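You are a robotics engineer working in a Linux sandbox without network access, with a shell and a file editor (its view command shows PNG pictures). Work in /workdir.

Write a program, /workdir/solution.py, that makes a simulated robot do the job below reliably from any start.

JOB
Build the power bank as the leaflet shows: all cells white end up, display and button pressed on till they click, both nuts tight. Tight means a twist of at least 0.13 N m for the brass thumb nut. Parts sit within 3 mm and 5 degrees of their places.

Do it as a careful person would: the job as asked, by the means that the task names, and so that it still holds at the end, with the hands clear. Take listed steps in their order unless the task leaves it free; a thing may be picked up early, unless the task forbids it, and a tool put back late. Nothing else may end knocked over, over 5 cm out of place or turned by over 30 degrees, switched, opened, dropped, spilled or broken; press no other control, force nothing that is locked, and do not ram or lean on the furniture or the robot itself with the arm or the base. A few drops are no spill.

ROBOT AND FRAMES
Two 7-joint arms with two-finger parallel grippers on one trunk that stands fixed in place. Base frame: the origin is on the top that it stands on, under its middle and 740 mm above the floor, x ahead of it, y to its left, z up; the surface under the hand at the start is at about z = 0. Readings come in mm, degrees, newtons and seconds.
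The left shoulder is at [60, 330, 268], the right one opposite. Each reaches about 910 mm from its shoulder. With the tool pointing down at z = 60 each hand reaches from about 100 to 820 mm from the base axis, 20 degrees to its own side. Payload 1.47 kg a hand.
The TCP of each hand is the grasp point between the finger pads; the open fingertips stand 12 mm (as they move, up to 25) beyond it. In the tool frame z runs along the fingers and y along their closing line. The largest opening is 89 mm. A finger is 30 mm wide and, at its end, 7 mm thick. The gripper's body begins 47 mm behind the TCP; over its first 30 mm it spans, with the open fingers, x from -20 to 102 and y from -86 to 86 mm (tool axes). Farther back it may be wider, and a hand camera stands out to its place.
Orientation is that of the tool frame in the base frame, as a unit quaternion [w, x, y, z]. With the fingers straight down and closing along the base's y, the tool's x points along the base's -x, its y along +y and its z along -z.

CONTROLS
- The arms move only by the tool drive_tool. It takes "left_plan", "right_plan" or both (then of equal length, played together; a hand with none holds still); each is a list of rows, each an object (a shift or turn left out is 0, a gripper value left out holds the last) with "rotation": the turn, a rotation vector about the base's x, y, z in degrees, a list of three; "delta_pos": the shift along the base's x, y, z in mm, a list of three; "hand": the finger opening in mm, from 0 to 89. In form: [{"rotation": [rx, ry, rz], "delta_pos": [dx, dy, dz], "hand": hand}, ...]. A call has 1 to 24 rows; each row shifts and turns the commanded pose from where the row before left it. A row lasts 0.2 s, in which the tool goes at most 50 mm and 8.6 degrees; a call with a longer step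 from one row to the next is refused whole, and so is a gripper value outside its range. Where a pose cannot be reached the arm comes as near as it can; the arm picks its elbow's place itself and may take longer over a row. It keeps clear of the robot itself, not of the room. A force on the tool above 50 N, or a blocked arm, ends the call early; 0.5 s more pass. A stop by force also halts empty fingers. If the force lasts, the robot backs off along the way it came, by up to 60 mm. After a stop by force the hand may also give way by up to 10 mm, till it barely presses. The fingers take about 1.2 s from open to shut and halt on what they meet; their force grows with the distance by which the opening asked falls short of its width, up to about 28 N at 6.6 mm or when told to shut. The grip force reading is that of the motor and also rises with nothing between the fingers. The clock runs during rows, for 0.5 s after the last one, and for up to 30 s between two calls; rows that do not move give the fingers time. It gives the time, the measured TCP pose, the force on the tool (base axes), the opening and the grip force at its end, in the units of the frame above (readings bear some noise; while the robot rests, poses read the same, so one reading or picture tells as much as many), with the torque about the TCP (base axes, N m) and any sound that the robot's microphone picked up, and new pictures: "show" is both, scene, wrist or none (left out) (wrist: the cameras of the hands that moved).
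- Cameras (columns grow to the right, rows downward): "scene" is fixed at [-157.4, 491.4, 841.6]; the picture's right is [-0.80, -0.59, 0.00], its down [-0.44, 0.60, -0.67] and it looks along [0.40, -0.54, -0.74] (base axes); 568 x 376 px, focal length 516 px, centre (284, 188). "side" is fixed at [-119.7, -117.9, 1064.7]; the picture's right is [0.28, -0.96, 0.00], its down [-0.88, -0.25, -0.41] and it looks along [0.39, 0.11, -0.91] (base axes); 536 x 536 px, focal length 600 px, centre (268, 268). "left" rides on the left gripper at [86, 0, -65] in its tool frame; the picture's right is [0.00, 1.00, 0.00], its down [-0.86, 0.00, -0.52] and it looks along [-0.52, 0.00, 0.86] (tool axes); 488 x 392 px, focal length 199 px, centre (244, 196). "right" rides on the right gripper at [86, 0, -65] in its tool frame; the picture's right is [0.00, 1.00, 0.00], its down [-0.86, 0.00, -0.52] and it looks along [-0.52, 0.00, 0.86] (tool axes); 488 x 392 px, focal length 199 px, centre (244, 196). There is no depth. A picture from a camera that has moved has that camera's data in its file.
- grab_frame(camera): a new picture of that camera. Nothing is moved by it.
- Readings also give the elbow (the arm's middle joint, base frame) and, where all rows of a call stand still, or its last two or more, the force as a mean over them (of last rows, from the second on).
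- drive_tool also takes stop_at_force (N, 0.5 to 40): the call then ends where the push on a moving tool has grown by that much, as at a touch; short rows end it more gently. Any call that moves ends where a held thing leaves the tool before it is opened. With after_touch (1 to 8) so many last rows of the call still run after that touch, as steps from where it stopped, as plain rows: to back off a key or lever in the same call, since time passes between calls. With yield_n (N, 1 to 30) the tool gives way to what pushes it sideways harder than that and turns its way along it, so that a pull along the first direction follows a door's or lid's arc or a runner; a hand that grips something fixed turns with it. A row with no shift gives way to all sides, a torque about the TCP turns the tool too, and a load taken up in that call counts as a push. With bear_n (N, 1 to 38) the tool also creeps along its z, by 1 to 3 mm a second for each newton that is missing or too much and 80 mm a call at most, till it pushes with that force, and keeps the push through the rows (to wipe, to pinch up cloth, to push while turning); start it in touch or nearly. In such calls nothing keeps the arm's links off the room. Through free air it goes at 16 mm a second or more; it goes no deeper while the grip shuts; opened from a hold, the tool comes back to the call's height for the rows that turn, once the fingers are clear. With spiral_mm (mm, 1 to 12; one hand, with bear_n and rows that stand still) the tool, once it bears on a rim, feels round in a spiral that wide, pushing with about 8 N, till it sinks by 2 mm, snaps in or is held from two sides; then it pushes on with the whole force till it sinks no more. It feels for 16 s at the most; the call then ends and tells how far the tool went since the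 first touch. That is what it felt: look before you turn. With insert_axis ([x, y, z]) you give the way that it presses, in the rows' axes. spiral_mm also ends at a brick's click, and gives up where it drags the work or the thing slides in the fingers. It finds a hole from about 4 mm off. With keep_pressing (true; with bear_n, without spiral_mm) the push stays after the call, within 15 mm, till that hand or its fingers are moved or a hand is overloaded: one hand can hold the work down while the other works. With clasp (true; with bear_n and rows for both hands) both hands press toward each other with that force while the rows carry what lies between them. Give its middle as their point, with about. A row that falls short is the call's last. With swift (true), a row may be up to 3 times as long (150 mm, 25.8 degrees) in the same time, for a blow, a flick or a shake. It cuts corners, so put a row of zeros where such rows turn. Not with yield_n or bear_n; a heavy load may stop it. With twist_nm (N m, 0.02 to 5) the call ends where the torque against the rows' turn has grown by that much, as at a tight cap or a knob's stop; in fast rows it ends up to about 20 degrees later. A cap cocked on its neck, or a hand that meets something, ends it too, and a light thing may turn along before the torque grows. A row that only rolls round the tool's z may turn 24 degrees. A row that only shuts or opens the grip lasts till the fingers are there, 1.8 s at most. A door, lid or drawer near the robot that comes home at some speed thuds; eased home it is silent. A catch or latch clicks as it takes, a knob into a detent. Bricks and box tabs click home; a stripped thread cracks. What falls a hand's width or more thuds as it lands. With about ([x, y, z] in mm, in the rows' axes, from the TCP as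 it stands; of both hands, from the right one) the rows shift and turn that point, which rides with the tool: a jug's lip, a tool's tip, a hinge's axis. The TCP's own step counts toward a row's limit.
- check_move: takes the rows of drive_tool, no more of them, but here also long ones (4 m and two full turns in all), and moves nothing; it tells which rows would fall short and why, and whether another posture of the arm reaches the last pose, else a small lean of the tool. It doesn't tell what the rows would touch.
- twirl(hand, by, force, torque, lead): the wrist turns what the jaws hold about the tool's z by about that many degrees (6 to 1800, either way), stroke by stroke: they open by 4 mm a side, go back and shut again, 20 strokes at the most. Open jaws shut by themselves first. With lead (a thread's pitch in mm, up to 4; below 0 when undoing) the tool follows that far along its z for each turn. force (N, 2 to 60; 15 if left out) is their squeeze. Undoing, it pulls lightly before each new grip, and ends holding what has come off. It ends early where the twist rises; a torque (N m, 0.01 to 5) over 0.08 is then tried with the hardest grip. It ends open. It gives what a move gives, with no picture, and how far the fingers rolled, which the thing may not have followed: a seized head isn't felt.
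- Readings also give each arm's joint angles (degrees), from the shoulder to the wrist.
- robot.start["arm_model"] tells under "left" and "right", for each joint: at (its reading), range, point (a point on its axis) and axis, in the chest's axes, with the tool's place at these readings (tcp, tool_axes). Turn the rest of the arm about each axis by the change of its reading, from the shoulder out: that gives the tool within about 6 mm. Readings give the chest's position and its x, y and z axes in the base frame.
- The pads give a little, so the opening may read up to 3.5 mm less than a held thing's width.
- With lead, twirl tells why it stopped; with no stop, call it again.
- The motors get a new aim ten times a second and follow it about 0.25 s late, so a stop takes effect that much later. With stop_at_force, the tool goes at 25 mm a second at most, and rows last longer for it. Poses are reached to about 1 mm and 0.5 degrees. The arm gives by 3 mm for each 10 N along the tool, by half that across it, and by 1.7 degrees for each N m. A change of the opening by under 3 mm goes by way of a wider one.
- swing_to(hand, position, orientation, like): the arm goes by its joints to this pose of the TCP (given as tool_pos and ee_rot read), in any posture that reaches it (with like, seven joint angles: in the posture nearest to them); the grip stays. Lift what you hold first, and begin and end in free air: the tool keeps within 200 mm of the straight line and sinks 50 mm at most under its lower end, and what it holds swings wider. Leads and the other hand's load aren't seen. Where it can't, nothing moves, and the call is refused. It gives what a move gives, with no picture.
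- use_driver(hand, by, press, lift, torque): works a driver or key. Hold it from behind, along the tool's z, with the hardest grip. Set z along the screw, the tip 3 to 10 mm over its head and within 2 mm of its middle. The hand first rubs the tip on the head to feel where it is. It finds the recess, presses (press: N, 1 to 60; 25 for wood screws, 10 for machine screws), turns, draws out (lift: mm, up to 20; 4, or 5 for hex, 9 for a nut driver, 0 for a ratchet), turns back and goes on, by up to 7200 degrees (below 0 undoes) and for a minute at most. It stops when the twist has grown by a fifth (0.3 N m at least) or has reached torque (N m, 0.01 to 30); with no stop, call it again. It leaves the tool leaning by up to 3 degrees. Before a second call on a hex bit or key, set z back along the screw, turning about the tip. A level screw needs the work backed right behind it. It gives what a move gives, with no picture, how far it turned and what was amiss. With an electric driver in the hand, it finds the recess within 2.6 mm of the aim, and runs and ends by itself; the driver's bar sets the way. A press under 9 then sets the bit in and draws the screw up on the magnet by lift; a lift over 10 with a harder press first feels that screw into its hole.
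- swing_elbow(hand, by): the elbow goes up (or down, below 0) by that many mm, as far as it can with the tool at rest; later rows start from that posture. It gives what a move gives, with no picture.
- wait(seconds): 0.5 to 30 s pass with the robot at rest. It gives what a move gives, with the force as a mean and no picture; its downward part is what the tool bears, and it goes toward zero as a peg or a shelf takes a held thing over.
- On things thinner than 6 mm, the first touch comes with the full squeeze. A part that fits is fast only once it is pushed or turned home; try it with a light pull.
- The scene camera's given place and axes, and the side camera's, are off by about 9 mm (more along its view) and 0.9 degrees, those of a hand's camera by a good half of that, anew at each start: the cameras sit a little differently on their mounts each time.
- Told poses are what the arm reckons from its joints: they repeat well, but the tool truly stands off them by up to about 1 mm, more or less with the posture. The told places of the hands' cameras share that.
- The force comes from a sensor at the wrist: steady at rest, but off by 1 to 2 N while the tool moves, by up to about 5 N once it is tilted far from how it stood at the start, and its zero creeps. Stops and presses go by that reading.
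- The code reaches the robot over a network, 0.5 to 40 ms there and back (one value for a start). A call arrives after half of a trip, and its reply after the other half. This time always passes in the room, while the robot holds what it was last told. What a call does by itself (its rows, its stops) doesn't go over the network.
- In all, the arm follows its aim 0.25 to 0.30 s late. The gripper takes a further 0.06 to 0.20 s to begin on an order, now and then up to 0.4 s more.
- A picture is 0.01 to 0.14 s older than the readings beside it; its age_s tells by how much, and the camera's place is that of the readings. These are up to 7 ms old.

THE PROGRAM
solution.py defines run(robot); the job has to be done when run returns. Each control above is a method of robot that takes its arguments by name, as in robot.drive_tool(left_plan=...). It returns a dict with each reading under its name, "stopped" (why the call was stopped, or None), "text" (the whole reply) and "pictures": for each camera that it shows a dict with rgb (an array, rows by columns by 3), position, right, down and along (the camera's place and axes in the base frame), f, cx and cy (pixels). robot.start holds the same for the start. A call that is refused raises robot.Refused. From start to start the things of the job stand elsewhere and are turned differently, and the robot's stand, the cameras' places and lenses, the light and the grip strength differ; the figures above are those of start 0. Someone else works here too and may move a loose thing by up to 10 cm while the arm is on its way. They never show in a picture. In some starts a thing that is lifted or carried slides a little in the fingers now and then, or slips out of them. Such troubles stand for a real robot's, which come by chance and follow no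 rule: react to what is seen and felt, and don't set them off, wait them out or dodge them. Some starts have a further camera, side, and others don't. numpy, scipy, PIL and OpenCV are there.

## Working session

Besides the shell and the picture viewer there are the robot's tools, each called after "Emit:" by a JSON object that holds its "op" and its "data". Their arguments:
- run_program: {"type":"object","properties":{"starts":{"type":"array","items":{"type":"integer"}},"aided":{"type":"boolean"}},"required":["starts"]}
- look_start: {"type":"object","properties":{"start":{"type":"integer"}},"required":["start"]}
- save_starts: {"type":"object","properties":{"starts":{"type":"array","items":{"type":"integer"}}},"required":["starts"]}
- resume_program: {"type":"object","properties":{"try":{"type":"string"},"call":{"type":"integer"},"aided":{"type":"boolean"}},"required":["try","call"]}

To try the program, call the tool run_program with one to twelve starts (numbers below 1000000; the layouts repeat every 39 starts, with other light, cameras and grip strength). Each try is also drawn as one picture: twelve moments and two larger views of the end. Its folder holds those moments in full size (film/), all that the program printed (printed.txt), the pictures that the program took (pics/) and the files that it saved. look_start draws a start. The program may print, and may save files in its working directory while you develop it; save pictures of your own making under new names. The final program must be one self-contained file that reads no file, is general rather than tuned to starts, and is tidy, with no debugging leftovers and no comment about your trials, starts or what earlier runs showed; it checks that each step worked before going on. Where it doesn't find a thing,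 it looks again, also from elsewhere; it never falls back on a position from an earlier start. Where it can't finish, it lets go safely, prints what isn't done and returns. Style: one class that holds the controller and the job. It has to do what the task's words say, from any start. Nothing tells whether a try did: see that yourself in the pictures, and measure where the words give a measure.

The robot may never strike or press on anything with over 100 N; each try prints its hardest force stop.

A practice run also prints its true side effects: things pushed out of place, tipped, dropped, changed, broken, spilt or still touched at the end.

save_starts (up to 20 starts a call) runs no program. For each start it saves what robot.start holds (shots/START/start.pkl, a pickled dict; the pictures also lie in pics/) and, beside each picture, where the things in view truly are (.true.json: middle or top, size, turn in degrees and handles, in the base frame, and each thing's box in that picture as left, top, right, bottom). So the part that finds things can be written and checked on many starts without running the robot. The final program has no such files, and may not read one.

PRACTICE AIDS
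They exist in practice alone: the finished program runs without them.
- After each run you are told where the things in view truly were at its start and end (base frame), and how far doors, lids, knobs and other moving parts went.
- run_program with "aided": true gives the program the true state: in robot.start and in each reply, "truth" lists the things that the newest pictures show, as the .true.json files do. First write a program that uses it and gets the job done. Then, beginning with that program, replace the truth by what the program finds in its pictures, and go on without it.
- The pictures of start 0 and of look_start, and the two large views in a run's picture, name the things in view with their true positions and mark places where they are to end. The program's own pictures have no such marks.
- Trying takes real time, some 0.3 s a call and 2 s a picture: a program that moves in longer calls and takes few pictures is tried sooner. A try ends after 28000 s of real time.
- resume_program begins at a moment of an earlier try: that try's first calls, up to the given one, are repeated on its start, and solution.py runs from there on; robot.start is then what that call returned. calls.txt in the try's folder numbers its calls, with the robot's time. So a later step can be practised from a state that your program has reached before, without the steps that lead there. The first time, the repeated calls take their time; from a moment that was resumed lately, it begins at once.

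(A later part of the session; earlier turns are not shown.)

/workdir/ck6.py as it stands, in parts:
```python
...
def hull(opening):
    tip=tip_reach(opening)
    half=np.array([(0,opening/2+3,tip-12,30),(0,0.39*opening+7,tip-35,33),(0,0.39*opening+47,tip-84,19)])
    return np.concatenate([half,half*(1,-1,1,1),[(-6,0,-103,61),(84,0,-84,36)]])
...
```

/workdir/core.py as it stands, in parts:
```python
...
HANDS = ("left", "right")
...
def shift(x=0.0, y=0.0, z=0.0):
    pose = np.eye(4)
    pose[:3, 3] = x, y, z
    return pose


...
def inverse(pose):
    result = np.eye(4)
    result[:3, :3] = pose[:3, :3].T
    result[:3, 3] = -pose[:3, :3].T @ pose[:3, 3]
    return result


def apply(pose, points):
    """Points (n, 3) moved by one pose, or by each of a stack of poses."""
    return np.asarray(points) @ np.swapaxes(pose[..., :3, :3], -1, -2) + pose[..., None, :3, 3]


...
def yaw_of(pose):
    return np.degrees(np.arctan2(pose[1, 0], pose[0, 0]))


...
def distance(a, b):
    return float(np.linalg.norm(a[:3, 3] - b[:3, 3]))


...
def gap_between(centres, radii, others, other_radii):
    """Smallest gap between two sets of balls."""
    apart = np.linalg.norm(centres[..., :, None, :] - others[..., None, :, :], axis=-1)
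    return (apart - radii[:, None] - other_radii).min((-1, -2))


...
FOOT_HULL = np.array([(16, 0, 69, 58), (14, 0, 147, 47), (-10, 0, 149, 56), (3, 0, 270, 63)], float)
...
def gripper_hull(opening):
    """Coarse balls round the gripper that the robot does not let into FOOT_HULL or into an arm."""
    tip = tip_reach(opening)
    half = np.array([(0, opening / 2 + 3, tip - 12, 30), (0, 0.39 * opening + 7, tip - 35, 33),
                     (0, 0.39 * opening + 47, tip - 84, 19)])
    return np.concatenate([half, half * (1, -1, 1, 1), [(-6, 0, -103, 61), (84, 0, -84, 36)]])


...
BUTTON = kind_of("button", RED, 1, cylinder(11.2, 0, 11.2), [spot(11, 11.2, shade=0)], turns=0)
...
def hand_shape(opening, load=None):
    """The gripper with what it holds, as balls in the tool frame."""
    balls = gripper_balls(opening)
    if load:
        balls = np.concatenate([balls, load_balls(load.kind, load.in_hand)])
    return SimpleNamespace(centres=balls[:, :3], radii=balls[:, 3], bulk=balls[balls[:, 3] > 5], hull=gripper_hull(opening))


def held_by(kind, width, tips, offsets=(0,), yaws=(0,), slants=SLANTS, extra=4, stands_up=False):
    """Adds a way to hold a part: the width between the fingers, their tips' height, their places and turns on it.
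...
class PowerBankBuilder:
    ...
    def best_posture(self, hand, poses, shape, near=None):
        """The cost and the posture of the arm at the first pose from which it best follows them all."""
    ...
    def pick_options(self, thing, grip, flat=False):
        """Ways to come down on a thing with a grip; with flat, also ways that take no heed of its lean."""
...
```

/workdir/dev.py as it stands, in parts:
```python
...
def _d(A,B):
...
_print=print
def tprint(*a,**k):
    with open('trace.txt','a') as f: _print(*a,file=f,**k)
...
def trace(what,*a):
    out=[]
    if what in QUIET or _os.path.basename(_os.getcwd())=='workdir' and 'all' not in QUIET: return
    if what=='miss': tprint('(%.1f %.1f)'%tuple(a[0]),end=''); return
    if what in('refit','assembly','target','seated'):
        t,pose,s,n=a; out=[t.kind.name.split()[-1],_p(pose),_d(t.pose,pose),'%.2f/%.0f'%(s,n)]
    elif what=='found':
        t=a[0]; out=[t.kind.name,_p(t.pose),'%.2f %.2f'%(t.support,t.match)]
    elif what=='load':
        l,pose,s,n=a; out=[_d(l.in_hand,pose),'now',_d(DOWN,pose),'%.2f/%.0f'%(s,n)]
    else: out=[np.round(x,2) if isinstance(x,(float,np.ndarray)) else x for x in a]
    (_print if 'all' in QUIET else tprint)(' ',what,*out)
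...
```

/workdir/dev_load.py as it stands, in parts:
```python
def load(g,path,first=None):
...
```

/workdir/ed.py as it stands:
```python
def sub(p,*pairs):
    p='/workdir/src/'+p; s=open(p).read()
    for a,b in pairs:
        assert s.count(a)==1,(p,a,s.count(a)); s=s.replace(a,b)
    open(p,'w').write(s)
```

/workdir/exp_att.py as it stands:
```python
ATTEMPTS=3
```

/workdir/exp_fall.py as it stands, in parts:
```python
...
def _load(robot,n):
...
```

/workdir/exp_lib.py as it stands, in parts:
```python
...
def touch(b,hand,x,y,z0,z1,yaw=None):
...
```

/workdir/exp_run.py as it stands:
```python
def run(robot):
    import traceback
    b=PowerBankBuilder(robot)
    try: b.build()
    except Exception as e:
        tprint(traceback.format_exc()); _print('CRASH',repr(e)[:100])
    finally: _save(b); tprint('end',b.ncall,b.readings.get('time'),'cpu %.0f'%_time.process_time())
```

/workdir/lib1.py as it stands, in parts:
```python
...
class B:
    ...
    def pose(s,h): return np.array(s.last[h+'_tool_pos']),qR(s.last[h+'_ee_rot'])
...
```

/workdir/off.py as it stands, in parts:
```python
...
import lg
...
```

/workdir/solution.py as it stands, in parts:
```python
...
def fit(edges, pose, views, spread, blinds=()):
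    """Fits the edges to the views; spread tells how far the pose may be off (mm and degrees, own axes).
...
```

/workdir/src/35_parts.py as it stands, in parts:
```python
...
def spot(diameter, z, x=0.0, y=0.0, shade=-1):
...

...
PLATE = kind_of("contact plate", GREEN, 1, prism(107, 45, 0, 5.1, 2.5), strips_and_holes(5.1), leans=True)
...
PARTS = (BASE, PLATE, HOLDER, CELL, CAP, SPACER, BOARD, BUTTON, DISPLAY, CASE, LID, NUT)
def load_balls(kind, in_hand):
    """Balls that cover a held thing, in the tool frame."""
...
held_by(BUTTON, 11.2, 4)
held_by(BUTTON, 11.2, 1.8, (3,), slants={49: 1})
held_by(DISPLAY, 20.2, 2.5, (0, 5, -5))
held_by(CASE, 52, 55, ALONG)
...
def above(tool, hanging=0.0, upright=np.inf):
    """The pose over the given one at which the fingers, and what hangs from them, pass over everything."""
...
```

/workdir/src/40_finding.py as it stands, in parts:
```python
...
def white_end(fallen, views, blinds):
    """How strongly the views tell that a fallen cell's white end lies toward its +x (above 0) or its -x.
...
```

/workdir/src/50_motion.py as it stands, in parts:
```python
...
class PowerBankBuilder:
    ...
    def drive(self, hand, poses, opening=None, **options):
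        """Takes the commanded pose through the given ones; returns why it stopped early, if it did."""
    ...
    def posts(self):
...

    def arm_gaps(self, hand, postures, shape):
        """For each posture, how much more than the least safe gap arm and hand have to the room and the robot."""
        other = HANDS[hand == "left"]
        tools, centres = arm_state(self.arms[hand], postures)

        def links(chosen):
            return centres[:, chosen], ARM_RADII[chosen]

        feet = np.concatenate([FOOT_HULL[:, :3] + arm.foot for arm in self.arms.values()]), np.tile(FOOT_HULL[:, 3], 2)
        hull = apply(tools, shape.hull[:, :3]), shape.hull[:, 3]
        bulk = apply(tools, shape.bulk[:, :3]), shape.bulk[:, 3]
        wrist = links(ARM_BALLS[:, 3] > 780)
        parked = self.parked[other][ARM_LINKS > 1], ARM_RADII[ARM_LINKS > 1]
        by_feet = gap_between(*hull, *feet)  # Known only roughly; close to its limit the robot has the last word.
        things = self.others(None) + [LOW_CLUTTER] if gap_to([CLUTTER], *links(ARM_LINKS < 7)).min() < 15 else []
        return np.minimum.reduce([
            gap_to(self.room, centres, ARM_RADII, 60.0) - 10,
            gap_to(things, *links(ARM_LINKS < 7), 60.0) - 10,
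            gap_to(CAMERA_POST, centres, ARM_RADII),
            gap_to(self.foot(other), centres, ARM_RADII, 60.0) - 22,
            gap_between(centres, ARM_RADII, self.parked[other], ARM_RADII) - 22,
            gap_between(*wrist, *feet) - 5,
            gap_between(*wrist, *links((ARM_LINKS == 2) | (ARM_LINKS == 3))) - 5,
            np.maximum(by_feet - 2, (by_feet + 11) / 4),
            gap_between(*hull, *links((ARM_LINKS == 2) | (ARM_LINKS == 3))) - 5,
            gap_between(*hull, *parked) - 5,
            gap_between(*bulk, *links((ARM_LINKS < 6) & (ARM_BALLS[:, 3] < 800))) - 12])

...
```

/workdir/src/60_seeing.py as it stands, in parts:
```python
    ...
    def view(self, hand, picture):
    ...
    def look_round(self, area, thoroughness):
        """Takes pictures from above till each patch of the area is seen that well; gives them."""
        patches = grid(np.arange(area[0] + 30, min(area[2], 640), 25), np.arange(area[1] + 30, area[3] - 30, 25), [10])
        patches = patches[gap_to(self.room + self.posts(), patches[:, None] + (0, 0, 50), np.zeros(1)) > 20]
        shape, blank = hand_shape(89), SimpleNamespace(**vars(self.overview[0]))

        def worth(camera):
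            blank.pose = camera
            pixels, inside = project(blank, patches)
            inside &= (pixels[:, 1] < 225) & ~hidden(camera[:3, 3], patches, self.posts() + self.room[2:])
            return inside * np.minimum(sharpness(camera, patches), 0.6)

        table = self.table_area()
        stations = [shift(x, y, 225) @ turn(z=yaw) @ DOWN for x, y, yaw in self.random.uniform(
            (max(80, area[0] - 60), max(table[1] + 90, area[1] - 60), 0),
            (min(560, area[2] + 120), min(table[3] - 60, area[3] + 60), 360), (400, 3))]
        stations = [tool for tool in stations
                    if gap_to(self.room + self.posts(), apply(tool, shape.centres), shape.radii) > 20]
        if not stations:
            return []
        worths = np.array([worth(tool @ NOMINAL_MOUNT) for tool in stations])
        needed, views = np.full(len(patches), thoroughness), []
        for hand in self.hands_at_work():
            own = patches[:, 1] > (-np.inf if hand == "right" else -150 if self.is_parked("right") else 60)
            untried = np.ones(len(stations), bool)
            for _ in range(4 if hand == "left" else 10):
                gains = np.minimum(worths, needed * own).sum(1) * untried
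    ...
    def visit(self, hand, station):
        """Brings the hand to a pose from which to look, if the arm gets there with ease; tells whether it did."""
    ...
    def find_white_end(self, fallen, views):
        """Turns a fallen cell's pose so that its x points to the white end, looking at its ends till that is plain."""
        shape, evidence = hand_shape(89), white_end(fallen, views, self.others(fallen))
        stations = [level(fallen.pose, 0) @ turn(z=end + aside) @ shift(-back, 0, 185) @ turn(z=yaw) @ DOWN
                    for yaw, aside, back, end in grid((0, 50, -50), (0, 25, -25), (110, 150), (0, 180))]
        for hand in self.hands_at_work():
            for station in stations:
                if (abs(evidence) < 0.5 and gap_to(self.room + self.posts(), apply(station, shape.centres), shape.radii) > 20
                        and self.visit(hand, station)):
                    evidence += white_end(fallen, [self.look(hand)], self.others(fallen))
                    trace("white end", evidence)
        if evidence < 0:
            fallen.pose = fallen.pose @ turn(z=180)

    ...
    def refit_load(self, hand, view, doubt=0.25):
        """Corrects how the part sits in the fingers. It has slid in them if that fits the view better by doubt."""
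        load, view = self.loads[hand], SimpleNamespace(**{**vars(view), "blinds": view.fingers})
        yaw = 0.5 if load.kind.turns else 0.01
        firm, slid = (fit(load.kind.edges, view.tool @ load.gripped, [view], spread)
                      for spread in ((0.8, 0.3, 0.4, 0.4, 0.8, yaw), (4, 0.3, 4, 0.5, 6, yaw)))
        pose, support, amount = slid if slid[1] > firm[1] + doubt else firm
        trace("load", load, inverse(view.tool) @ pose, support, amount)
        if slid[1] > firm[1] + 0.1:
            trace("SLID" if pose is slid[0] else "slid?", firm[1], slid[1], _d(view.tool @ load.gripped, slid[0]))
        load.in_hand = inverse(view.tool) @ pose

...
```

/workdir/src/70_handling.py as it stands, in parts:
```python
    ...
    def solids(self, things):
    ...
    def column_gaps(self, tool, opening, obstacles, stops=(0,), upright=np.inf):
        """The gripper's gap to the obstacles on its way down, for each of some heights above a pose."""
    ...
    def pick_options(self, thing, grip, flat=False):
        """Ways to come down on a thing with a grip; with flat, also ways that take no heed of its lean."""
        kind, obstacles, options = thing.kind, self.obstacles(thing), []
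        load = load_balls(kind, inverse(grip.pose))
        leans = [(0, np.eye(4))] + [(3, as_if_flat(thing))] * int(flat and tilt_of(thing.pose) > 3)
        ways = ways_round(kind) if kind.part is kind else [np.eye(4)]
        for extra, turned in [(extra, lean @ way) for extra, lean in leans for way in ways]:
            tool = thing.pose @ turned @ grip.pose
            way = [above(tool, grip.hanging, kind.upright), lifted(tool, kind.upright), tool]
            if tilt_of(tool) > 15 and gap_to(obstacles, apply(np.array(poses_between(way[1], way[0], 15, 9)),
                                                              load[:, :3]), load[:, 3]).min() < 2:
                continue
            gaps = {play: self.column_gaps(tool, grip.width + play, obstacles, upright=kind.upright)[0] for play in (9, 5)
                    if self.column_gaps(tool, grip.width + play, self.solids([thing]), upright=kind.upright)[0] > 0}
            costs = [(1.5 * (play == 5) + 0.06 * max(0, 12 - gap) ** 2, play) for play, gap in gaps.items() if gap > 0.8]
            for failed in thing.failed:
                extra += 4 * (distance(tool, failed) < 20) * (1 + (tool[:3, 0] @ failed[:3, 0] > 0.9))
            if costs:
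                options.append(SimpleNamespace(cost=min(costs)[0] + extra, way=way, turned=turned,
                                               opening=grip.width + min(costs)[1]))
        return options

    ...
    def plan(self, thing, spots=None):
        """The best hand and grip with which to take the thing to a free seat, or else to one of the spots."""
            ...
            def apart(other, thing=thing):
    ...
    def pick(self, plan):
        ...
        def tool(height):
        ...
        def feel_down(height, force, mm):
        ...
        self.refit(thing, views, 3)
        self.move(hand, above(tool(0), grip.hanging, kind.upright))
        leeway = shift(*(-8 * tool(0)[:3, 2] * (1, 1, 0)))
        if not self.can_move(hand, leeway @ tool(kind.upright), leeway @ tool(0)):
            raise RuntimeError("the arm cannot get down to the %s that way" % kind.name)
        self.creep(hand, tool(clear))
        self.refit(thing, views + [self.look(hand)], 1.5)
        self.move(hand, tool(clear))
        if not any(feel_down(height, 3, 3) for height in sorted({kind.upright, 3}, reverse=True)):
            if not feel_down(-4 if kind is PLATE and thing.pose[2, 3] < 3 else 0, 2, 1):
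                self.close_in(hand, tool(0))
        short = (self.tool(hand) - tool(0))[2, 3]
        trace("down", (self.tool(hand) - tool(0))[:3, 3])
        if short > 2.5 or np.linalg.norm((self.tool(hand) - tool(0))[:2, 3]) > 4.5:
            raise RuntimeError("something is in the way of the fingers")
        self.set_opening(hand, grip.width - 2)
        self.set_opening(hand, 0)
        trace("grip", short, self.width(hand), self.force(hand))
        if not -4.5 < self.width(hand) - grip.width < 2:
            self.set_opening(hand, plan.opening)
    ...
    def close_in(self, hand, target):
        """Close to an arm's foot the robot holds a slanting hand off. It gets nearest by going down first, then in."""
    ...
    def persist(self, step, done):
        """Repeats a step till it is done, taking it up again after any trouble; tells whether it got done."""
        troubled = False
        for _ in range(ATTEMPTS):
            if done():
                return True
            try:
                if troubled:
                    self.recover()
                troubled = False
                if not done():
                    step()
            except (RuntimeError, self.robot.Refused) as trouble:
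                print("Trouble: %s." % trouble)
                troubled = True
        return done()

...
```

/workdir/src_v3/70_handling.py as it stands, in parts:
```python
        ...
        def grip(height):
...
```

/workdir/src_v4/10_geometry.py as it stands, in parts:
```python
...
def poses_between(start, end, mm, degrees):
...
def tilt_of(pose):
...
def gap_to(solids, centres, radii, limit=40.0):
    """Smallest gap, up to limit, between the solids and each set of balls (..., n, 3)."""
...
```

```bash
cd /workdir && export OMP_NUM_THREADS=1 && cat > p11b.py <<'E'
from off import *
from off import _print,_p
import off,pickle,time
exec(open('exp_fall.py').read(),vars(off))
n=11
s=pickle.load(open('shots/%d/start.pkl'%n,'rb')); b=off._load(SimpleNamespace(start=s),n)
t=next(t for t in b.things if t.kind is BUTTON); t.pose=shift(147,-330)
_print([(o.kind.name,o.pose[:2,3].round()) for o in b.things if distance(o.pose,t.pose)<200])
feet=np.concatenate([FOOT_HULL[:, :3] + arm.foot for arm in b.arms.values()]), np.tile(FOOT_HULL[:, 3], 2)
for sl,x in ((49,3),(54,2),(58,1.5),(62,1)):
    BUTTON.grips=[]; held_by(BUTTON,11.2,1.5,(x,),slants={sl:0}); g=BUTTON.grips[0]
    for o in b.pick_options(t,g):
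        y=yaw_of(o.turned)
        if abs(y)<35:
            h=gripper_hull(o.opening)
            _print(sl,round(y),round(o.cost,1),o.opening,'hull %.1f'%gap_between(apply(o.way[-1],h[:,:3]),h[:,3],*feet),[round(b.best_posture(hd,o.way,hand_shape(20.2))[0],1) for hd in HANDS])
E
python3 p11b.py
```

```text
[('button', array([ 147., -330.])), ('thumb nut', array([ 238., -328.]))]
49 0 0.0 20.2 hull 4.1 [inf, np.float64(13.6)]
49 15 0.1 20.2 hull 1.3 [np.float64(12.7), np.float64(15.1)]
49 30 1.2 20.2 hull -1.7 [inf, inf]
49 -30 1.2 20.2 hull -1.7 [inf, inf]
49 -15 0.1 20.2 hull 1.3 [inf, np.float64(15.8)]
54 0 0.0 20.2 hull 4.4 [inf, np.float64(13.3)]
54 15 0.0 20.2 hull 1.6 [inf, np.float64(14.8)]
54 30 0.7 20.2 hull -1.4 [inf, inf]
54 -30 0.7 20.2 hull -1.4 [inf, inf]
54 -15 0.0 20.2 hull 1.6 [inf, np.float64(14.9)]
58 0 0.0 20.2 hull 4.9 [inf, np.float64(12.9)]
58 15 0.0 20.2 hull 2.1 [inf, np.float64(14.0)]
58 30 0.3 20.2 hull -0.9 [np.float64(12.3), np.float64(16.1)]
58 -15 0.0 20.2 hull 2.1 [inf, np.float64(14.5)]
62 0 0.0 20.2 hull 5.4 [inf, np.float64(12.6)]
62 15 0.0 20.2 hull 2.6 [inf, inf]
62 30 0.1 20.2 hull -0.4 [np.float64(12.1), np.float64(14.3)]
62 -15 0.0 20.2 hull 2.6 [inf, np.float64(14.2)]
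```

```bash
cd /workdir && export OMP_NUM_THREADS=1 && python3 - <<'E'
from ed import sub
sub('35_parts.py',('''held_by(BUTTON, 11.2, 1.8, (3,), slants={49: 1})
''','''held_by(BUTTON, 11.2, 1.5, (1.2,), slants={56: 1})
'''))
sub('50_motion.py',('''    def arm_gaps(self, hand, postures, shape):''','''    def feet(self):
        """The balls round both arms' feet that the robot keeps its hands out of."""
        return np.concatenate([FOOT_HULL[:, :3] + arm.foot for arm in self.arms.values()]), np.tile(FOOT_HULL[:, 3], 2)

    def arm_gaps(self, hand, postures, shape):'''),('''        feet = np.concatenate([FOOT_HULL[:, :3] + arm.foot for arm in self.arms.values()]), np.tile(FOOT_HULL[:, 3], 2)
''',''),('gap_between(*hull, *feet)','gap_between(*hull, *self.feet())'),('gap_between(*wrist, *feet)','gap_between(*wrist, *self.feet())'))
sub('70_handling.py',('''        load = load_balls(kind, inverse(grip.pose))
''','''        load, hull = load_balls(kind, inverse(grip.pose)), gripper_hull(grip.width + 9)
'''),('''            for failed in thing.failed:
''','''            extra += 2 * max(0, 5 - gap_between(apply(tool, hull[:, :3]), hull[:, 3], *self.feet()))
            for failed in thing.failed:
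'''))
E
./build.sh exp_fall.py exp_att.py; python3 t_near.py 11 35 36 20 9 | cut -c1-150
```

```text
2095 solution.py
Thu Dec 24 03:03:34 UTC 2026
11 button (146.6 -331.1 0.0 y0.6 t0.0) 22.6 right 56 up 20.2 hull 3.6 [ 61.  43. -70. 113.  19. 109. 151.] 1 4s
11 button (146.6 -331.1 0.0 y0.6 t0.0) 30.6 right 56 up 20.2 hull 3.6 [ 61.  43. -70. 113.  19. 109. 151.] 1 4s
11 button (146.6 -331.1 0.0 y0.6 t0.0) 38.6 right 56 up 20.2 hull 3.6 [ 61.  43. -70. 113.  19. 109. 151.] 1 4s
35 spacer (40.2 -243.5 -0.1 y-0.7 t0.0) 15.0 left 25 dn 21 hull 11.6 [  90.    3.    4.  135.  -25.   19. -140.] -76 5s
35 spacer (40.2 -243.5 -0.1 y-0.7 t0.0) 22.3 right 50 up 21 hull 10.3 [ -14.   35.   87.  131.  -13.   97. -146.] 59 6s
35 spacer (40.2 -243.5 -0.1 y-0.7 t0.0) 23.6 left 58 up 21 hull 15.1 [  9. -42. 117. 114. -24.  57. 115.] 149 5s
36 spacer (149.5 -311.0 0.2 y-0.2 t0.0) 15.6 left 50 up 21 hull 5.5 [  35.   63.   38.   52.   14.   87. -108.] 15 5s
36 spacer (149.5 -311.0 0.2 y-0.2 t0.0) 23.6 left 50 up 21 hull 5.5 [  35.   63.   38.   52.   14.   87. -108.] 15 5s
36 spacer (149.5 -311.0 0.2 y-0.2 t0.0) 31.0 left 35 dn 21 hull 2.4 [59. 45.  6. 69. 31. 76. 68.] -165 4s
20 spacer (108.7 -245.5 0.1 y-0.2 t0.0) 11.0 left 42 up 21 hull 11.4 [  52.    9.   10.  127.   58.   47. -115.] 45 5s
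20 spacer (108.7 -245.5 0.1 y-0.2 t0.0) 16.4 left 35 dn 21 hull 13.2 [ 83.   3.  -9. 135.  58.  30.  85.] -120 5s
20 spacer (108.7 -245.5 0.1 y-0.2 t0.0) 21.3 right 50 up 21 hull 14.0 [   8.   33.   82.  126.  -22.  103. -160.] 90 5s
9 cell (126.1 261.9 -0.0 y-1.8 t0.0) 8.6 right 35 up 27.2 hull 8.5 [ 67.   7.  -2. 120.  45.  49. -97.] -47 7s
9 cell (126.1 261.9 -0.0 y-1.8 t0.0) 16.3 right 25 dn 27.2 hull 7.0 [ 66.  10.   6. 114.  29.  47. 100.] 133 8s
9 cell (126.1 261.9 -0.0 y-1.8 t0.0) 20.6 right 35 up 27.2 hull 8.5 [ 67.   7.  -2. 120.  45.  49. -97.] -47 6s
```

Emit:
{"op": "run_program", "data": {"starts": [11], "aided": true}}

```text
start 11: the program ran to its end; ended at 132 s after 50 calls; force stops 0; side effects: none; picture: runs/050_start11/film.png
truly, at the start (base frame, mm): power bank base middle [181.0, 13.0, 54.0], turned -171.0 degrees; green contact plate middle [197.0, -111.0, 3.0], turned -85.0 degrees; black cell holder middle [419.0, -252.0, 12.0], turned -166.0 degrees; purple cell middle [305.0, 217.0, 33.0], turned -90.0 degrees; purple cell middle [305.0, 167.0, 33.0], turned -43.0 degrees; purple cell middle [337.0, 110.0, 33.0], turned 13.0 degrees; purple cell middle [313.0, -170.0, 33.0], turned 113.0 degrees; purple cell middle [292.0, 255.0, 33.0], turned 84.0 degrees; purple cell middle [255.0, 167.0, 33.0], turned 145.0 degrees; purple cell middle [255.0, 117.0, 33.0], turned -168.0 degrees; purple cell middle [280.0, -11.0, 33.0], turned 96.0 degrees; orange cell cap middle [584.0, -335.0, 7.0], turned -37.0 degrees; white spacer middle [253.0, -70.0, 5.0], turned -12.0 degrees; white spacer middle [270.0, -137.0, 5.0], turned -68.0 degrees; blue control board middle [388.0, 130.0, 15.0], turned -92.0 degrees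; silver case middle [368.0, -11.0, 40.0], turned -55.0 degrees
truly, at the end (base frame, mm): power bank base middle [181.0, 13.0, 54.0], turned -171.0 degrees; green contact plate middle [197.0, -111.0, 3.0], turned -85.0 degrees; black cell holder middle [419.0, -252.0, 12.0], turned -166.0 degrees; purple cell middle [305.0, 217.0, 33.0], turned -90.0 degrees; purple cell middle [305.0, 167.0, 33.0], turned -43.0 degrees; purple cell middle [337.0, 110.0, 33.0], turned 13.0 degrees; purple cell middle [313.0, -170.0, 33.0], turned 113.0 degrees; purple cell middle [292.0, 255.0, 33.0], turned 84.0 degrees; purple cell middle [255.0, 167.0, 33.0], turned 145.0 degrees; purple cell middle [255.0, 117.0, 33.0], turned -168.0 degrees; purple cell middle [280.0, -11.0, 33.0], turned 96.0 degrees; orange cell cap middle [584.0, -335.0, 7.0], turned -37.0 degrees; white spacer middle [253.0, -70.0, 5.0], turned -12.0 degrees; white spacer middle [270.0, -137.0, 5.0], turned -68.0 degrees; blue control board middle [388.0, 130.0, 15.0], turned -92.0 degrees; silver case middle [368.0, -11.0, 40.0], turned -55.0 degrees
Trouble: something is in the way of the fingers.
```

```bash
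cd /workdir; for n in 11; do echo == $n; cut -c1-200 runs/050_start$n/trace.txt; done
```

```text
== 11
  plan button (146.6 -331.1 0.0 y0.6 t0.0) right 23.8 56 11.2 (460.0 0.0 0.0 y105.0 t0.0) 51.4
  refit button (146.7 -329.5 0.0 y0.6 t0.0) [0.10 1.55 -0.00|0.00 0.00 0.00] 0.79/24
  refit button (147.2 -328.9 0.1 y0.6 t0.0) [0.52 0.59 0.07|0.00 0.00 -0.00] 0.65/70
  down [8.32 1.22 0.18]
!! Trouble: something is in the way of the fingers.
  plan button (147.2 -328.9 0.1 y0.6 t0.0) right 26.4 56 11.2 (460.0 0.0 0.0 y105.0 t0.0) 61.4
  refit button (146.4 -329.8 0.1 y0.6 t0.0) [-0.86 -0.85 0.01|0.00 0.00 0.00] 0.75/24
  refit button (147.0 -329.2 0.2 y0.6 t0.0) [0.59 0.61 0.07|0.00 0.00 -0.00] 0.55/70
  down [ 0.08 -0.33 -0.01]
  grip -0.01 11.9 [-0.8 -0.4  0.4]
  load [-0.02 0.02 -0.07|-0.02 0.07 -0.00] now [12.89 0.02 -28.78|0.15 -55.88 -0.01] 0.49/49
  slid? 0.49 0.63 [-2.79 0.01 -4.90|-0.02 8.49 0.00]
  refit button (461.8 0.8 -0.0 y105.0 t0.0) [0.26 -1.94 -0.00|0.00 0.00 0.00] 0.70/31
TRUTH []
  plan button (461.8 0.8 -0.0 y105.0 t0.0) left 2.3 0 11.2 None 132.0
RESULT button True
end 49 132.0 cpu 48
```

```bash
cd /workdir && for r in runs/03[5-9]_start*; do [ -f $r/trace.txt ] || continue; awk -v r=$r '/^---/{k=$2" "$3} /left the tool/{printf "%s [%s] %s\n", r,k,substr($0,1,130)} /^!! (Not done|The power)/{print "   ",r,$0}' $r/trace.txt; done | cut -c1-190 | head -90
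```

```text
    runs/037_start0 !! The power bank is built.
runs/037_start1 [cell 205]   STOP 219 drive_tool stopped in row 2 (right hand): the held thing left the tool; the commanded pose is now the measured one
runs/037_start1 [cell 205] !! Trouble: stopped in row 2 (right hand): the held thing left the tool; the commanded pose is now the measured one.
    runs/037_start1 !! The power bank is built.
    runs/037_start11 !! Not done: button, display, case, lid, thumb nut.
    runs/037_start12 !! The power bank is built.
runs/037_start18 [base 135]   STOP 150 drive_tool stopped in row 2 (right hand): the held thing left the tool; the commanded pose is now the measured one
runs/037_start18 [base 135] !! Trouble: stopped in row 2 (right hand): the held thing left the tool; the commanded pose is now the measured one.
runs/037_start18 [cell 570]   STOP 609 drive_tool stopped in row 5 (right hand): the held thing left the tool; the commanded pose is now the measured one
runs/037_start18 [cell 570] !! Trouble: stopped in row 5 (right hand): the held thing left the tool; the commanded pose is now the measured one.
runs/037_start18 [lid 947]   STOP 961 drive_tool stopped in row 3 (right hand): the held thing left the tool; the commanded pose is now the measured one
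runs/037_start18 [lid 947] !! Trouble: stopped in row 3 (right hand): the held thing left the tool; the commanded pose is now the measured one.
    runs/037_start18 !! The power bank is built.
    runs/037_start19 !! Not done: contact plate, cell holder, cell, cell cap, spacer, control board, button, display, case, lid, thumb nut.
    runs/037_start21 !! Not done: lid, thumb nut.
    runs/037_start3 !! The power bank is built.
    runs/037_start35 !! Not done: spacer, control board, button, display, case, lid, thumb nut.
runs/037_start4 [thumb nut]   STOP 706 drive_tool stopped in row 5 (left hand): the held thing left the tool; the commanded pose is now the measured one
runs/037_start4 [thumb nut] !! Trouble: stopped in row 5 (left hand): the held thing left the tool; the commanded pose is now the measured one.
    runs/037_start4 !! The power bank is built.
    runs/037_start7 !! The power bank is built.
    runs/037_start9 !! Not done: cell, cell cap, spacer, control board, button, display, case, lid, thumb nut.
    runs/039_start11 !! Not done: button, display, case, lid, thumb nut.
    runs/039_start19 !! Not done: contact plate, cell holder, cell, cell cap, spacer, control board, button, display, case, lid, thumb nut.
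    runs/039_start28 !! The power bank is built.
    runs/039_start29 !! The power bank is built.
runs/039_start30 [cell 232]   STOP 253 drive_tool stopped in row 8 (right hand): the held thing left the tool; the commanded pose is now the measured one
runs/039_start30 [cell 232] !! Trouble: stopped in row 8 (right hand): the held thing left the tool; the commanded pose is now the measured one.
    runs/039_start30 !! Not done: cell, cell cap, spacer, control board, button, display, case, lid, thumb nut.
    runs/039_start31 !! The power bank is built.
runs/039_start32 [contact plate]   STOP 52 drive_tool stopped in row 8 (left hand): the held thing left the tool; the commanded pose is now the measured one
runs/039_start32 [contact plate] !! Trouble: stopped in row 8 (left hand): the held thing left the tool; the commanded pose is now the measured one.
runs/039_start32 [cell 395]   STOP 411 drive_tool stopped in row 8 (left hand): the held thing left the tool; the commanded pose is now the measured one
runs/039_start32 [cell 395] !! Trouble: stopped in row 8 (left hand): the held thing left the tool; the commanded pose is now the measured one.
runs/039_start32 [thumb nut]   STOP 799 drive_tool stopped in row 8 (left hand): the held thing left the tool; the commanded pose is now the measured one
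runs/039_start32 [thumb nut] !! Trouble: stopped in row 8 (left hand): the held thing left the tool; the commanded pose is now the measured one.
    runs/039_start32 !! The power bank is built.
    runs/039_start33 !! The power bank is built.
    runs/039_start34 !! The power bank is built.
runs/039_start36 [cell 180]   STOP 196 drive_tool stopped in row 8 (right hand): the held thing left the tool; the commanded pose is now the measured one
runs/039_start36 [cell 180] !! Trouble: stopped in row 8 (right hand): the held thing left the tool; the commanded pose is now the measured one.
runs/039_start36 [cell 274]   STOP 291 swing_to stopped (right hand): the held thing left the tool; the commanded pose is now the measured one
runs/039_start36 [cell 274] !! Trouble: stopped (right hand): the held thing left the tool; the commanded pose is now the measured one.
    runs/039_start36 !! Not done: cell, cell cap, spacer, control board, button, display, case, lid, thumb nut.
    runs/039_start37 !! The power bank is built.
runs/039_start38 [cell 167]   STOP 183 drive_tool stopped in row 8 (right hand): the held thing left the tool; the commanded pose is now the measured one
runs/039_start38 [cell 167] !! Trouble: stopped in row 8 (right hand): the held thing left the tool; the commanded pose is now the measured one.
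    runs/039_start38 !! The power bank is built.
```

```bash
cd /workdir && grep -v "^  \(load\|assembly\|found\)" runs/039_start19/trace.txt | cut -c1-200 | head -40; diff <(cat src_v4/*.py) <(cat src/*.py) | grep -c '^[<>]'; grep -h "Trouble" runs/039_start30/trace.txt runs/039_start36/trace.txt | cut -c1-150
```

```text
  survey 13 ['display']
  survey 22 []
== checkpoint survey call 74 t 143.6
--- base 74 143.6 cpu 60
  base 12.23
  plan base right 11.45 13 35.0 4 [ 360. -200.]
  refit base (172.6 -351.7 0.7 y102.5 t0.0) [0.28 0.25 -0.42|0.00 0.00 0.11] 0.68/341
  refit base (172.1 -351.8 0.2 y102.4 t0.0) [0.07 0.55 -0.56|0.00 0.00 -0.10] 0.65/762
  grip -1.1 3.9 [ 0.1  0.4 -0.7]
  refit base (360.6 -199.8 0.0 y44.6 t0.0) [0.54 -0.25 0.02|0.00 0.00 -0.43] 0.66/396
  base 0.0
== checkpoint base call 100 t 201.3
--- contact plate 100 201.3 cpu 64
  plan case right 7.34 61 0.0 52 [400.  40.]
  refit case (461.0 -272.2 -0.4 y130.0 t0.0) [-0.16 0.05 -0.52|0.00 0.00 -0.00] 0.89/397
  refit case (460.9 -272.1 -0.7 y130.0 t0.0) [0.15 -0.03 -0.23|0.00 0.00 0.02] 0.86/827
  grip 0.73 51.9 [ 0.5 -0.1  0.2]
  refit case (399.9 40.6 -0.8 y179.9 t0.0) [0.07 -0.55 -0.75|0.00 0.00 -0.09] 0.88/414
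  plan contact plate right 6.67 54 0.0 45 None
  refit plate (293.3 -413.8 2.8 y123.4 t5.1) [1.12 -0.21 -1.90|0.09 -0.43 0.09] 0.81/269
  refit plate (293.6 -414.8 3.8 y123.3 t4.9) [-0.93 0.27 1.16|0.22 0.23 -0.08] 0.75/559
!! Trouble: something is in the way of the fingers.
  plan contact plate right 8.49 54 0.0 45 None
  refit plate (293.7 -414.9 3.3 y123.3 t5.5) [-0.14 -0.03 -0.51|0.45 -0.56 0.06] 0.81/254
  refit plate (293.8 -414.9 4.0 y123.3 t4.7) [0.04 -0.05 0.69|-0.71 0.71 -0.05] 0.79/537
  grip -1.0 45.3 [-0.3  0.5  3.3]
(0.7 -0.6)(-0.7 -0.1)(0.0 0.8)(0.0 -0.4)  lower 103.0 102.82 [ 0.5  0.5 -0.4]
  lower 18.0 95.22 [ 0.3  0.4 -0.1]
  eased 86.92 [ 0.4  0.3 -0.2]
  lower 18.0 38.37 [0.3 0.1 0.5]
  eased 38.2 [0.8 0.1 3.9]
  lower 18.0 38.37 [0.1 0.3 0.6]
  eased 37.92 [0.8 0.4 7.5]
!! Trouble: the hand fell short of its aim.
(0.2 0.4)(-0.0 0.3)  lower 103.0 102.63 [ 0.4  0.2 -0.3]
  lower 17.0 38.78 [-0.2 -0.2  0.9]
  eased 38.78 [1.8 0.8 2.5]
  lower 17.0 38.78 [0.  0.  1.3]
  eased 38.48 [0.6 0.1 4.2]
  lower 17.0 38.13 [0.9 0.6 0.1]
262
!! Trouble: stopped in row 8 (right hand): the held thing left the tool; the commanded pose is now the measured one.
!! Trouble: no cell is found.
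!! Trouble: no cell is found.
!! Trouble: no cell is found.
!! Trouble: no cell is found.
!! Trouble: no cell is found.
!! Trouble: no cell is found.
!! Trouble: no cell is found.
!! Trouble: no cell is found.
!! Trouble: no cell is found.
!! Trouble: no cell is found.
!! Trouble: stopped in row 8 (right hand): the held thing left the tool; the commanded pose is now the measured one.
!! Trouble: stopped (right hand): the held thing left the tool; the commanded pose is now the measured one.
!! Trouble: the lid is not where it was.
!! Trouble: the cell is not where it was.
!! Trouble: no cell is found.
!! Trouble: no cell is found.
!! Trouble: no cell is found.
!! Trouble: no cell is found.
!! Trouble: no cell is found.
!! Trouble: no cell is found.
!! Trouble: no cell is found.
!! Trouble: no cell is found.
!! Trouble: no cell is found.
!! Trouble: no cell is found.
```

```bash
cd /workdir && cat dryt.py dry.py; nproc; free -g | head -2
```

```text
# dry run from the true places of a saved start
import dry,off,pickle,json
from off import *
from off import _print
NAMES={'power bank base':BASE,'green contact plate':PLATE,'black cell holder':HOLDER,'purple cell':CELL,'orange cell cap':CAP,'white spacer':SPACER,'blue control board':BOARD,'silver case':CASE}
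def kind_for(n):
    if n in NAMES: return NAMES[n]
    for k in (BUTTON,DISPLAY,LID,NUT,RACK,TRAY):
        if k.name in n: return k
def state(s,k=0):
    b=PowerBankBuilder(SimpleNamespace(start=pickle.load(open('shots/%s/start.pkl'%s,'rb'))))
    b.overview=[b.view(h,b.robot.start['pictures'][h]) for h in HANDS]; b.room=room_from(b.overview)
    th={}
    for f in glob.glob('shots/%s/pics/*.true.json'%s):
        for t in json.load(open(f))['things']: th[t['name'],tuple(t['centre'])]=t
    other=[]
    for t in th.values():
        k=kind_for(t['name'])
        if k is None: other.append(t['name']); continue
        z=t['foot_top_z'][0] if k.leans and t['tilt']<3 else 4*k.leans
        b.things.append(SimpleNamespace(kind=k,pose=shift(*t['centre'][:2],z)@turn(z=t['yaw']),failed=[]))
    b.vacated=[prism(420,900,0,10,x=260,y=-130)]
    return b
if __name__=='__main__':
    dry.st=state; dry.Dry.take_stock=lambda *a:None
    for s in sys.argv[1:]: dry.dry(s)
# kinematic dry run of the whole build from a survey checkpoint
from off import *
import time,traceback
class Fake:
    class Refused(Exception): pass
class Dry(PowerBankBuilder):
    def put(s,h,q):
        T=arm_state(s.arms[h],q)[0][0]; x,y,z,w=Rotation.from_matrix(T[:3,:3]).as_quat()
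        s.readings.update({h+'_joint angles':list(q),h+'_tool_pos':T[:3,3],h+'_ee_rot':[w,x,y,z]})
    def call(s,c,**a):
        if c=='swing_to':
            T=shift(*a['position']); w,x,y,z=a['orientation']; T[:3,:3]=Rotation.from_quat([x,y,z,w]).as_matrix()
            s.put(a['hand'],solve_joints(s.arms[a['hand']],T,a['like'],5)[0][0]); s.swings+=1
        if c=='drive_tool':
            h=[k for k in a if k.endswith('_plan')][0][:-5]; T=s.aims[h]
            for r in a[h+'_plan']:
                T=stepped(T,r['delta_pos'],r['rotation']); s.put(h,solve_joints(s.arms[h],T,s.joints(h),3)[0][0])
                if 'hand' in r: s.readings[h+'_gripper_width']=max(r['hand'],s.hold)
        return {'stopped':None,'text':''}
    def look(s,h): return SimpleNamespace(hand=h)
    def pick(s,p):
        s.hold=p.grip.width
        s.out.append('%s%s%.0f%s%s%s'%('>'+p.thing.kind.name.split()[-1]+':' if p.spots else '',p.hand[0],p.cost,'/%d'%round(tilt_of(p.grip.pose)) if tilt_of(p.grip.pose)>1 else '','F'*int(abs(p.posture[4])>75)+'*'*(p.grip.width!=p.thing.kind.grips[0].width),'(%d,%d)'%tuple(p.thing.pose[:2,3]) if p.spots or p.cost>8 else ''))
        super().pick(p)
    def refit(s,*a): pass
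    watch=refit_load=sight_assembly=check_seat=tighten=settle=refit
    def search(s,kind,c=None): s.out.append('SEARCH')
    def fit_assembly(s,*a): return s.built[0].pose,1
    def insert(s,h,frame,seat,drop):
        if abs(s.joints(h)[4])>75: s.out.append('f')
        s.move(h,frame@shift(z=drop)@seat@inverse(s.loads[h].in_hand)); return True
    def check_nut(s,n): n.tight=True
    def fit_part(s,kind):
        if not s.count(kind): s.out.append('|'+kind.name.split()[-1][:3])
        if not any(t.kind is kind for t in s.things): s.out.append('MISSING'); s.add_part(kind,inverse(s.built[0].pose)@s.free_seats(kind)[0]); return True
        before=s.count(kind); return s.persist(lambda:s.advance(kind),lambda:s.count(kind)>before)
def dry(run):
    b=st(run,0); b.__class__=Dry; b.robot=Fake; b.out=[]; b.swings=0; b.hold=0; b.ncall=0
    if b.built: b.things.append(SimpleNamespace(kind=BASE,pose=b.built.pop().pose,failed=[]))
    b.room=room_from(b.overview); b.take_stock(b.overview,PARTS,b.table_area())
    import off; off.print=lambda *a:b.out.append('!'+str(a[0])); off._checkpoint=lambda *a:None
    t=time.time(); left=b.assemble(); b.clear_hands()
    out=[o for k,o in enumerate(b.out) if not(o[0]=='!' and o in b.out[:k][-2:])]
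    _print(run,' '.join(out),left,'swings',b.swings,'%.0fs'%(time.time()-t),flush=True); return b
from off import _print
if __name__=='__main__':
    for run in sys.argv[1:]: dry(run)
2
               total        used        free      shared  buff/cache   available
Mem:               3           0           3           0           0           3
```

```bash
cd /workdir && awk 'length>120{print FILENAME":"FNR": "length": "$0}' src/*.py; grep -n "trace(" src/*.py | cut -c1-140; python3 -m pyflakes core.py 2>&1 | head
```

```text
src/35_parts.py:93: 124:     return SimpleNamespace(centres=balls[:, :3], radii=balls[:, 3], bulk=balls[balls[:, 3] > 5], hull=gripper_hull(opening))
src/40_finding.py:124: 122:     pose, support, amount = fit(kind.edges, pose, views, (off, off, 0.4, 0.01, 0.01, off if kind.turns else 0.01), blinds)
src/50_motion.py:175: 121:         by_feet = gap_between(*hull, *self.feet())  # Known only roughly; close to its limit the robot has the last word.
src/60_seeing.py:140: 125:                 if (abs(evidence) < 0.5 and gap_to(self.room + self.posts(), apply(station, shape.centres), shape.radii) > 20
src/70_handling.py:41: 122:             gaps = {play: self.column_gaps(tool, grip.width + play, obstacles, upright=kind.upright)[0] for play in (9, 5)
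src/70_handling.py:43: 121:             costs = [(1.5 * (play == 5) + 0.06 * max(0, 12 - gap) ** 2, play) for play, gap in gaps.items() if gap > 0.8]
src/70_handling.py:61: 124:                 options.append(SimpleNamespace(cost=cost, way=[above(tool, load.grip.hanging), tool], goal=goal, drop=drop))
src/70_handling.py:140: 121:             near = sorted((other for other in self.things if other.kind.part in PARTS and other is not thing), key=apart)
src/70_handling.py:216: 123:         stopped = self.drive(hand, way + poses_between(way[-1], above(self.aims[hand], grip.hanging, kind.upright), 25, 8))
src/70_handling.py:459: 125:             trace("plan", plan.thing.kind.name, plan.hand, plan.cost, plan.opening, tilt_of(plan.grip.pose), plan.grip.width,
src/50_motion.py:103:            trace("miss", miss[:2])
src/60_seeing.py:100:                trace("found", thing)
src/60_seeing.py:114:            trace("survey", len(self.overview), [kind.name for kind in PARTS + (RACK, TRAY) if self.missing(kind)])
src/60_seeing.py:124:        trace("search", kind.name, area)
src/60_seeing.py:143:                    trace("white end", evidence)
src/60_seeing.py:167:        trace("refit", thing, pose, support, amount)
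src/60_seeing.py:179:        trace("load", load, inverse(view.tool) @ pose, support, amount)
src/60_seeing.py:181:            trace("SLID" if pose is slid[0] else "slid?", firm[1], slid[1], _d(view.tool @ load.gripped, slid[0]))
src/60_seeing.py:193:        trace("assembly", self.built[0], pose, support, amount)
src/60_seeing.py:221:        trace("seated", SimpleNamespace(kind=kind, pose=self.built[0].pose @ seat), pose, support, amount)
src/70_handling.py:168:        trace("base", cost_at(base.pose))
src/70_handling.py:203:        trace("down", (self.tool(hand) - tool(0))[:3, 3])
src/70_handling.py:208:        trace("grip", short, self.width(hand), self.force(hand))
src/70_handling.py:303:        trace("lower", height, self.held_height(hand, frame), self.force(hand))
src/70_handling.py:312:            trace("eased", self.held_height(hand, frame), self.force(hand))
src/70_handling.py:323:                    trace("eased", self.held_height(hand, frame), self.force(hand))
src/70_handling.py:403:                trace("tight", self.held_height(hand, frame))
src/70_handling.py:428:        trace("nut", pose[2, 3])
src/70_handling.py:459:            trace("plan", plan.thing.kind.name, plan.hand, plan.cost, plan.opening, tilt_of(plan.grip.pose), plan.gri
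python3.13: No module named pyflakes
```

```bash
cd /workdir && export OMP_NUM_THREADS=1 && python3 - <<'E'
from ed import sub
sub('35_parts.py',('''    return SimpleNamespace(centres=balls[:, :3], radii=balls[:, 3], bulk=balls[balls[:, 3] > 5], hull=gripper_hull(opening))''',
'''    return SimpleNamespace(centres=balls[:, :3], radii=balls[:, 3], bulk=balls[balls[:, 3] > 5],
                           hull=gripper_hull(opening))'''))
sub('40_finding.py',('''    pose, support, amount = fit(kind.edges, pose, views, (off, off, 0.4, 0.01, 0.01, off if kind.turns else 0.01), blinds)
''','''    spread = off, off, 0.4, 0.01, 0.01, off if kind.turns else 0.01
    pose, support, amount = fit(kind.edges, pose, views, spread, blinds)
'''))
sub('50_motion.py',('# Known only roughly; close to its limit the robot has the last word.','# Known only roughly: the robot has the last word.'),
('''    def arm_gaps(self, hand, postures, shape):''','''    def has_room(self, tool):
        """Whether the open gripper at that pose is well clear of the walls and the posts."""
        shape = hand_shape(89)
        return gap_to(self.room + self.posts(), apply(tool, shape.centres), shape.radii) > 20

    def arm_gaps(self, hand, postures, shape):'''))
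sub('60_seeing.py',('''                if (abs(evidence) < 0.5 and gap_to(self.room + self.posts(), apply(station, shape.centres), shape.radii) > 20
                        and self.visit(hand, station)):''','''                if abs(evidence) < 0.5 and self.has_room(station) and self.visit(hand, station):'''),
('''        shape, evidence = hand_shape(89), white_end(''','''        evidence = white_end('''),
('''        stations = [tool for tool in stations
                    if gap_to(self.room + self.posts(), apply(tool, shape.centres), shape.radii) > 20]
''','''        stations = [tool for tool in stations if self.has_room(tool)]
'''),('''        shape, blank = hand_shape(89), SimpleNamespace(**vars(self.overview[0]))''','''        blank = SimpleNamespace(**vars(self.overview[0]))'''))
sub('70_handling.py',('''            gaps = {play: self.column_gaps(tool, grip.width + play, obstacles, upright=kind.upright)[0] for play in (9, 5)
                    if self.column_gaps(tool, grip.width + play, self.solids([thing]), upright=kind.upright)[0] > 0}
            costs = [(1.5 * (play == 5) + 0.06 * max(0, 12 - gap) ** 2, play) for play, gap in gaps.items() if gap > 0.8]
''','''            plays = [play for play in (9, 5)
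                     if self.column_gaps(tool, grip.width + play, self.solids([thing]), upright=kind.upright)[0] > 0]
            gaps = [self.column_gaps(tool, grip.width + play, obstacles, upright=kind.upright)[0] for play in plays]
            costs = [(1.5 * (play == 5) + 0.06 * max(0, 12 - gap) ** 2, play)
                     for play, gap in zip(plays, gaps) if gap > 0.8]
'''),('''                options.append(SimpleNamespace(cost=cost, way=[above(tool, load.grip.hanging), tool], goal=goal, drop=drop))''',
'''                way = [above(tool, load.grip.hanging), tool]
                options.append(SimpleNamespace(cost=cost, way=way, goal=goal, drop=drop))'''),
('''            near = sorted((other for other in self.things if other.kind.part in PARTS and other is not thing), key=apart)
            for other in [thing] + [other for other in near[:3] if apart(other) < 80]:''','''            near = [other for other in self.things if other.kind.part in PARTS and other is not thing]
            for other in [thing] + [other for other in sorted(near, key=apart)[:3] if apart(other) < 80]:'''),
('''        stopped = self.drive(hand, way + poses_between(way[-1], above(self.aims[hand], grip.hanging, kind.upright), 25, 8))
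''','''        way += poses_between(way[-1], above(self.aims[hand], grip.hanging, kind.upright), 25, 8)
        stopped = self.drive(hand, way)
'''),('''            trace("plan", plan.thing.kind.name, plan.hand, plan.cost, plan.opening, tilt_of(plan.grip.pose), plan.grip.width,
                  plan.spots and plan.goal[:2, 3])''','''            trace("plan", plan.thing.kind.name, plan.hand, plan.cost, plan.opening, tilt_of(plan.grip.pose), plan.grip.width, plan.spots and plan.goal[:2, 3])'''),
('''        if not any(feel_down(height, 3, 3) for height in sorted({kind.upright, 3}, reverse=True)):
            if not feel_down(-4 if kind is PLATE and thing.pose[2, 3] < 3 else 0, 2, 1):
                self.close_in(hand, tool(0))
''','''        if not (any(feel_down(height, 3, 3) for height in sorted({kind.upright, 3}, reverse=True))
                or feel_down(-4 if kind is PLATE and thing.pose[2, 3] < 3 else 0, 2, 1)):
            self.close_in(hand, tool(0))
'''))
sub('60_seeing.py',('''        if slid[1] > firm[1] + 0.1:
            trace("SLID" if pose is slid[0] else "slid?", firm[1], slid[1], _d(view.tool @ load.gripped, slid[0]))
''','''        trace("slid", pose is slid[0], firm[1], slid[1], view.tool @ load.gripped, slid[0])
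'''))
s=open('dev.py').read()
s=s.replace("    if what=='miss':","    if what=='slid':\n        if a[2]>a[1]+0.1: tprint('  SLID' if a[0] else '  slid?',round(a[1],2),round(a[2],2),_d(a[3],a[4]))\n        return\n    if what=='miss':")
open('dev.py','w').write(s)
s=open('src/10_geometry.py').read()
s='''"""Builds the power bank with two arms, going by the cameras on the hands and by touch.

The table is surveyed first: parts are found by their colours and placed exactly by fitting their edges to the
pictures. They are then fitted in the leaflet's order. For each one a hand, a grip and a clear way are planned; a part
that lies awkwardly is first moved to a handier spot. Each step is checked by sight, touch or sound, and is taken up
again from what is seen if it went wrong. Lengths are in mm, angles in degrees, forces in N and twists in N m.
"""

from types import SimpleNamespace

import cv2
import numpy as np
from scipy.spatial.transform import Rotation
'''+s[s.index('\n# -----'):]
open('src/10_geometry.py','w').write(s)
E
cat > final.sh <<'E'
#!/bin/bash
cd /workdir; cat src/*.py | grep -v '^ *trace(' > solution.py
python3 -m py_compile solution.py && wc -l solution.py; awk 'length>120{print FNR": "length}' solution.py; grep -n "trace\|_d(" solution.py; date
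E
chmod +x final.sh; ./final.sh; cp solution.py final_v1.py; ./build.sh exp_run.py; time python3 dryt.py 5 2>&1 | tail -3 | cut -c1-400
```

```text
1934 solution.py
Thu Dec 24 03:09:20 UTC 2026
2043 solution.py
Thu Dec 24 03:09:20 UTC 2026
5 |bas |pla l6 |hol l2 |cel r3 l2 r7 r6 r6 r6 >cell:r8(255,217) l6 l7 |cap r7 |spa r4 r4 |boa r3 |but MISSING |dis MISSING |cas l4 |lid MISSING |nut MISSING MISSING [] swings 63 53s
real	0m56.309s
user	0m55.825s
sys	0m0.253s
```

```bash
cd /workdir && python3 - <<'E'
from ed import sub
sub('70_handling.py',('except (RuntimeError, self.robot.Refused) as trouble:','except (RuntimeError, ValueError, self.robot.Refused) as trouble:'))
E
./build.sh exp_run.py; cp -r src src_v5
```

```text
2043 solution.py
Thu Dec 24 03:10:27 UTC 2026
```

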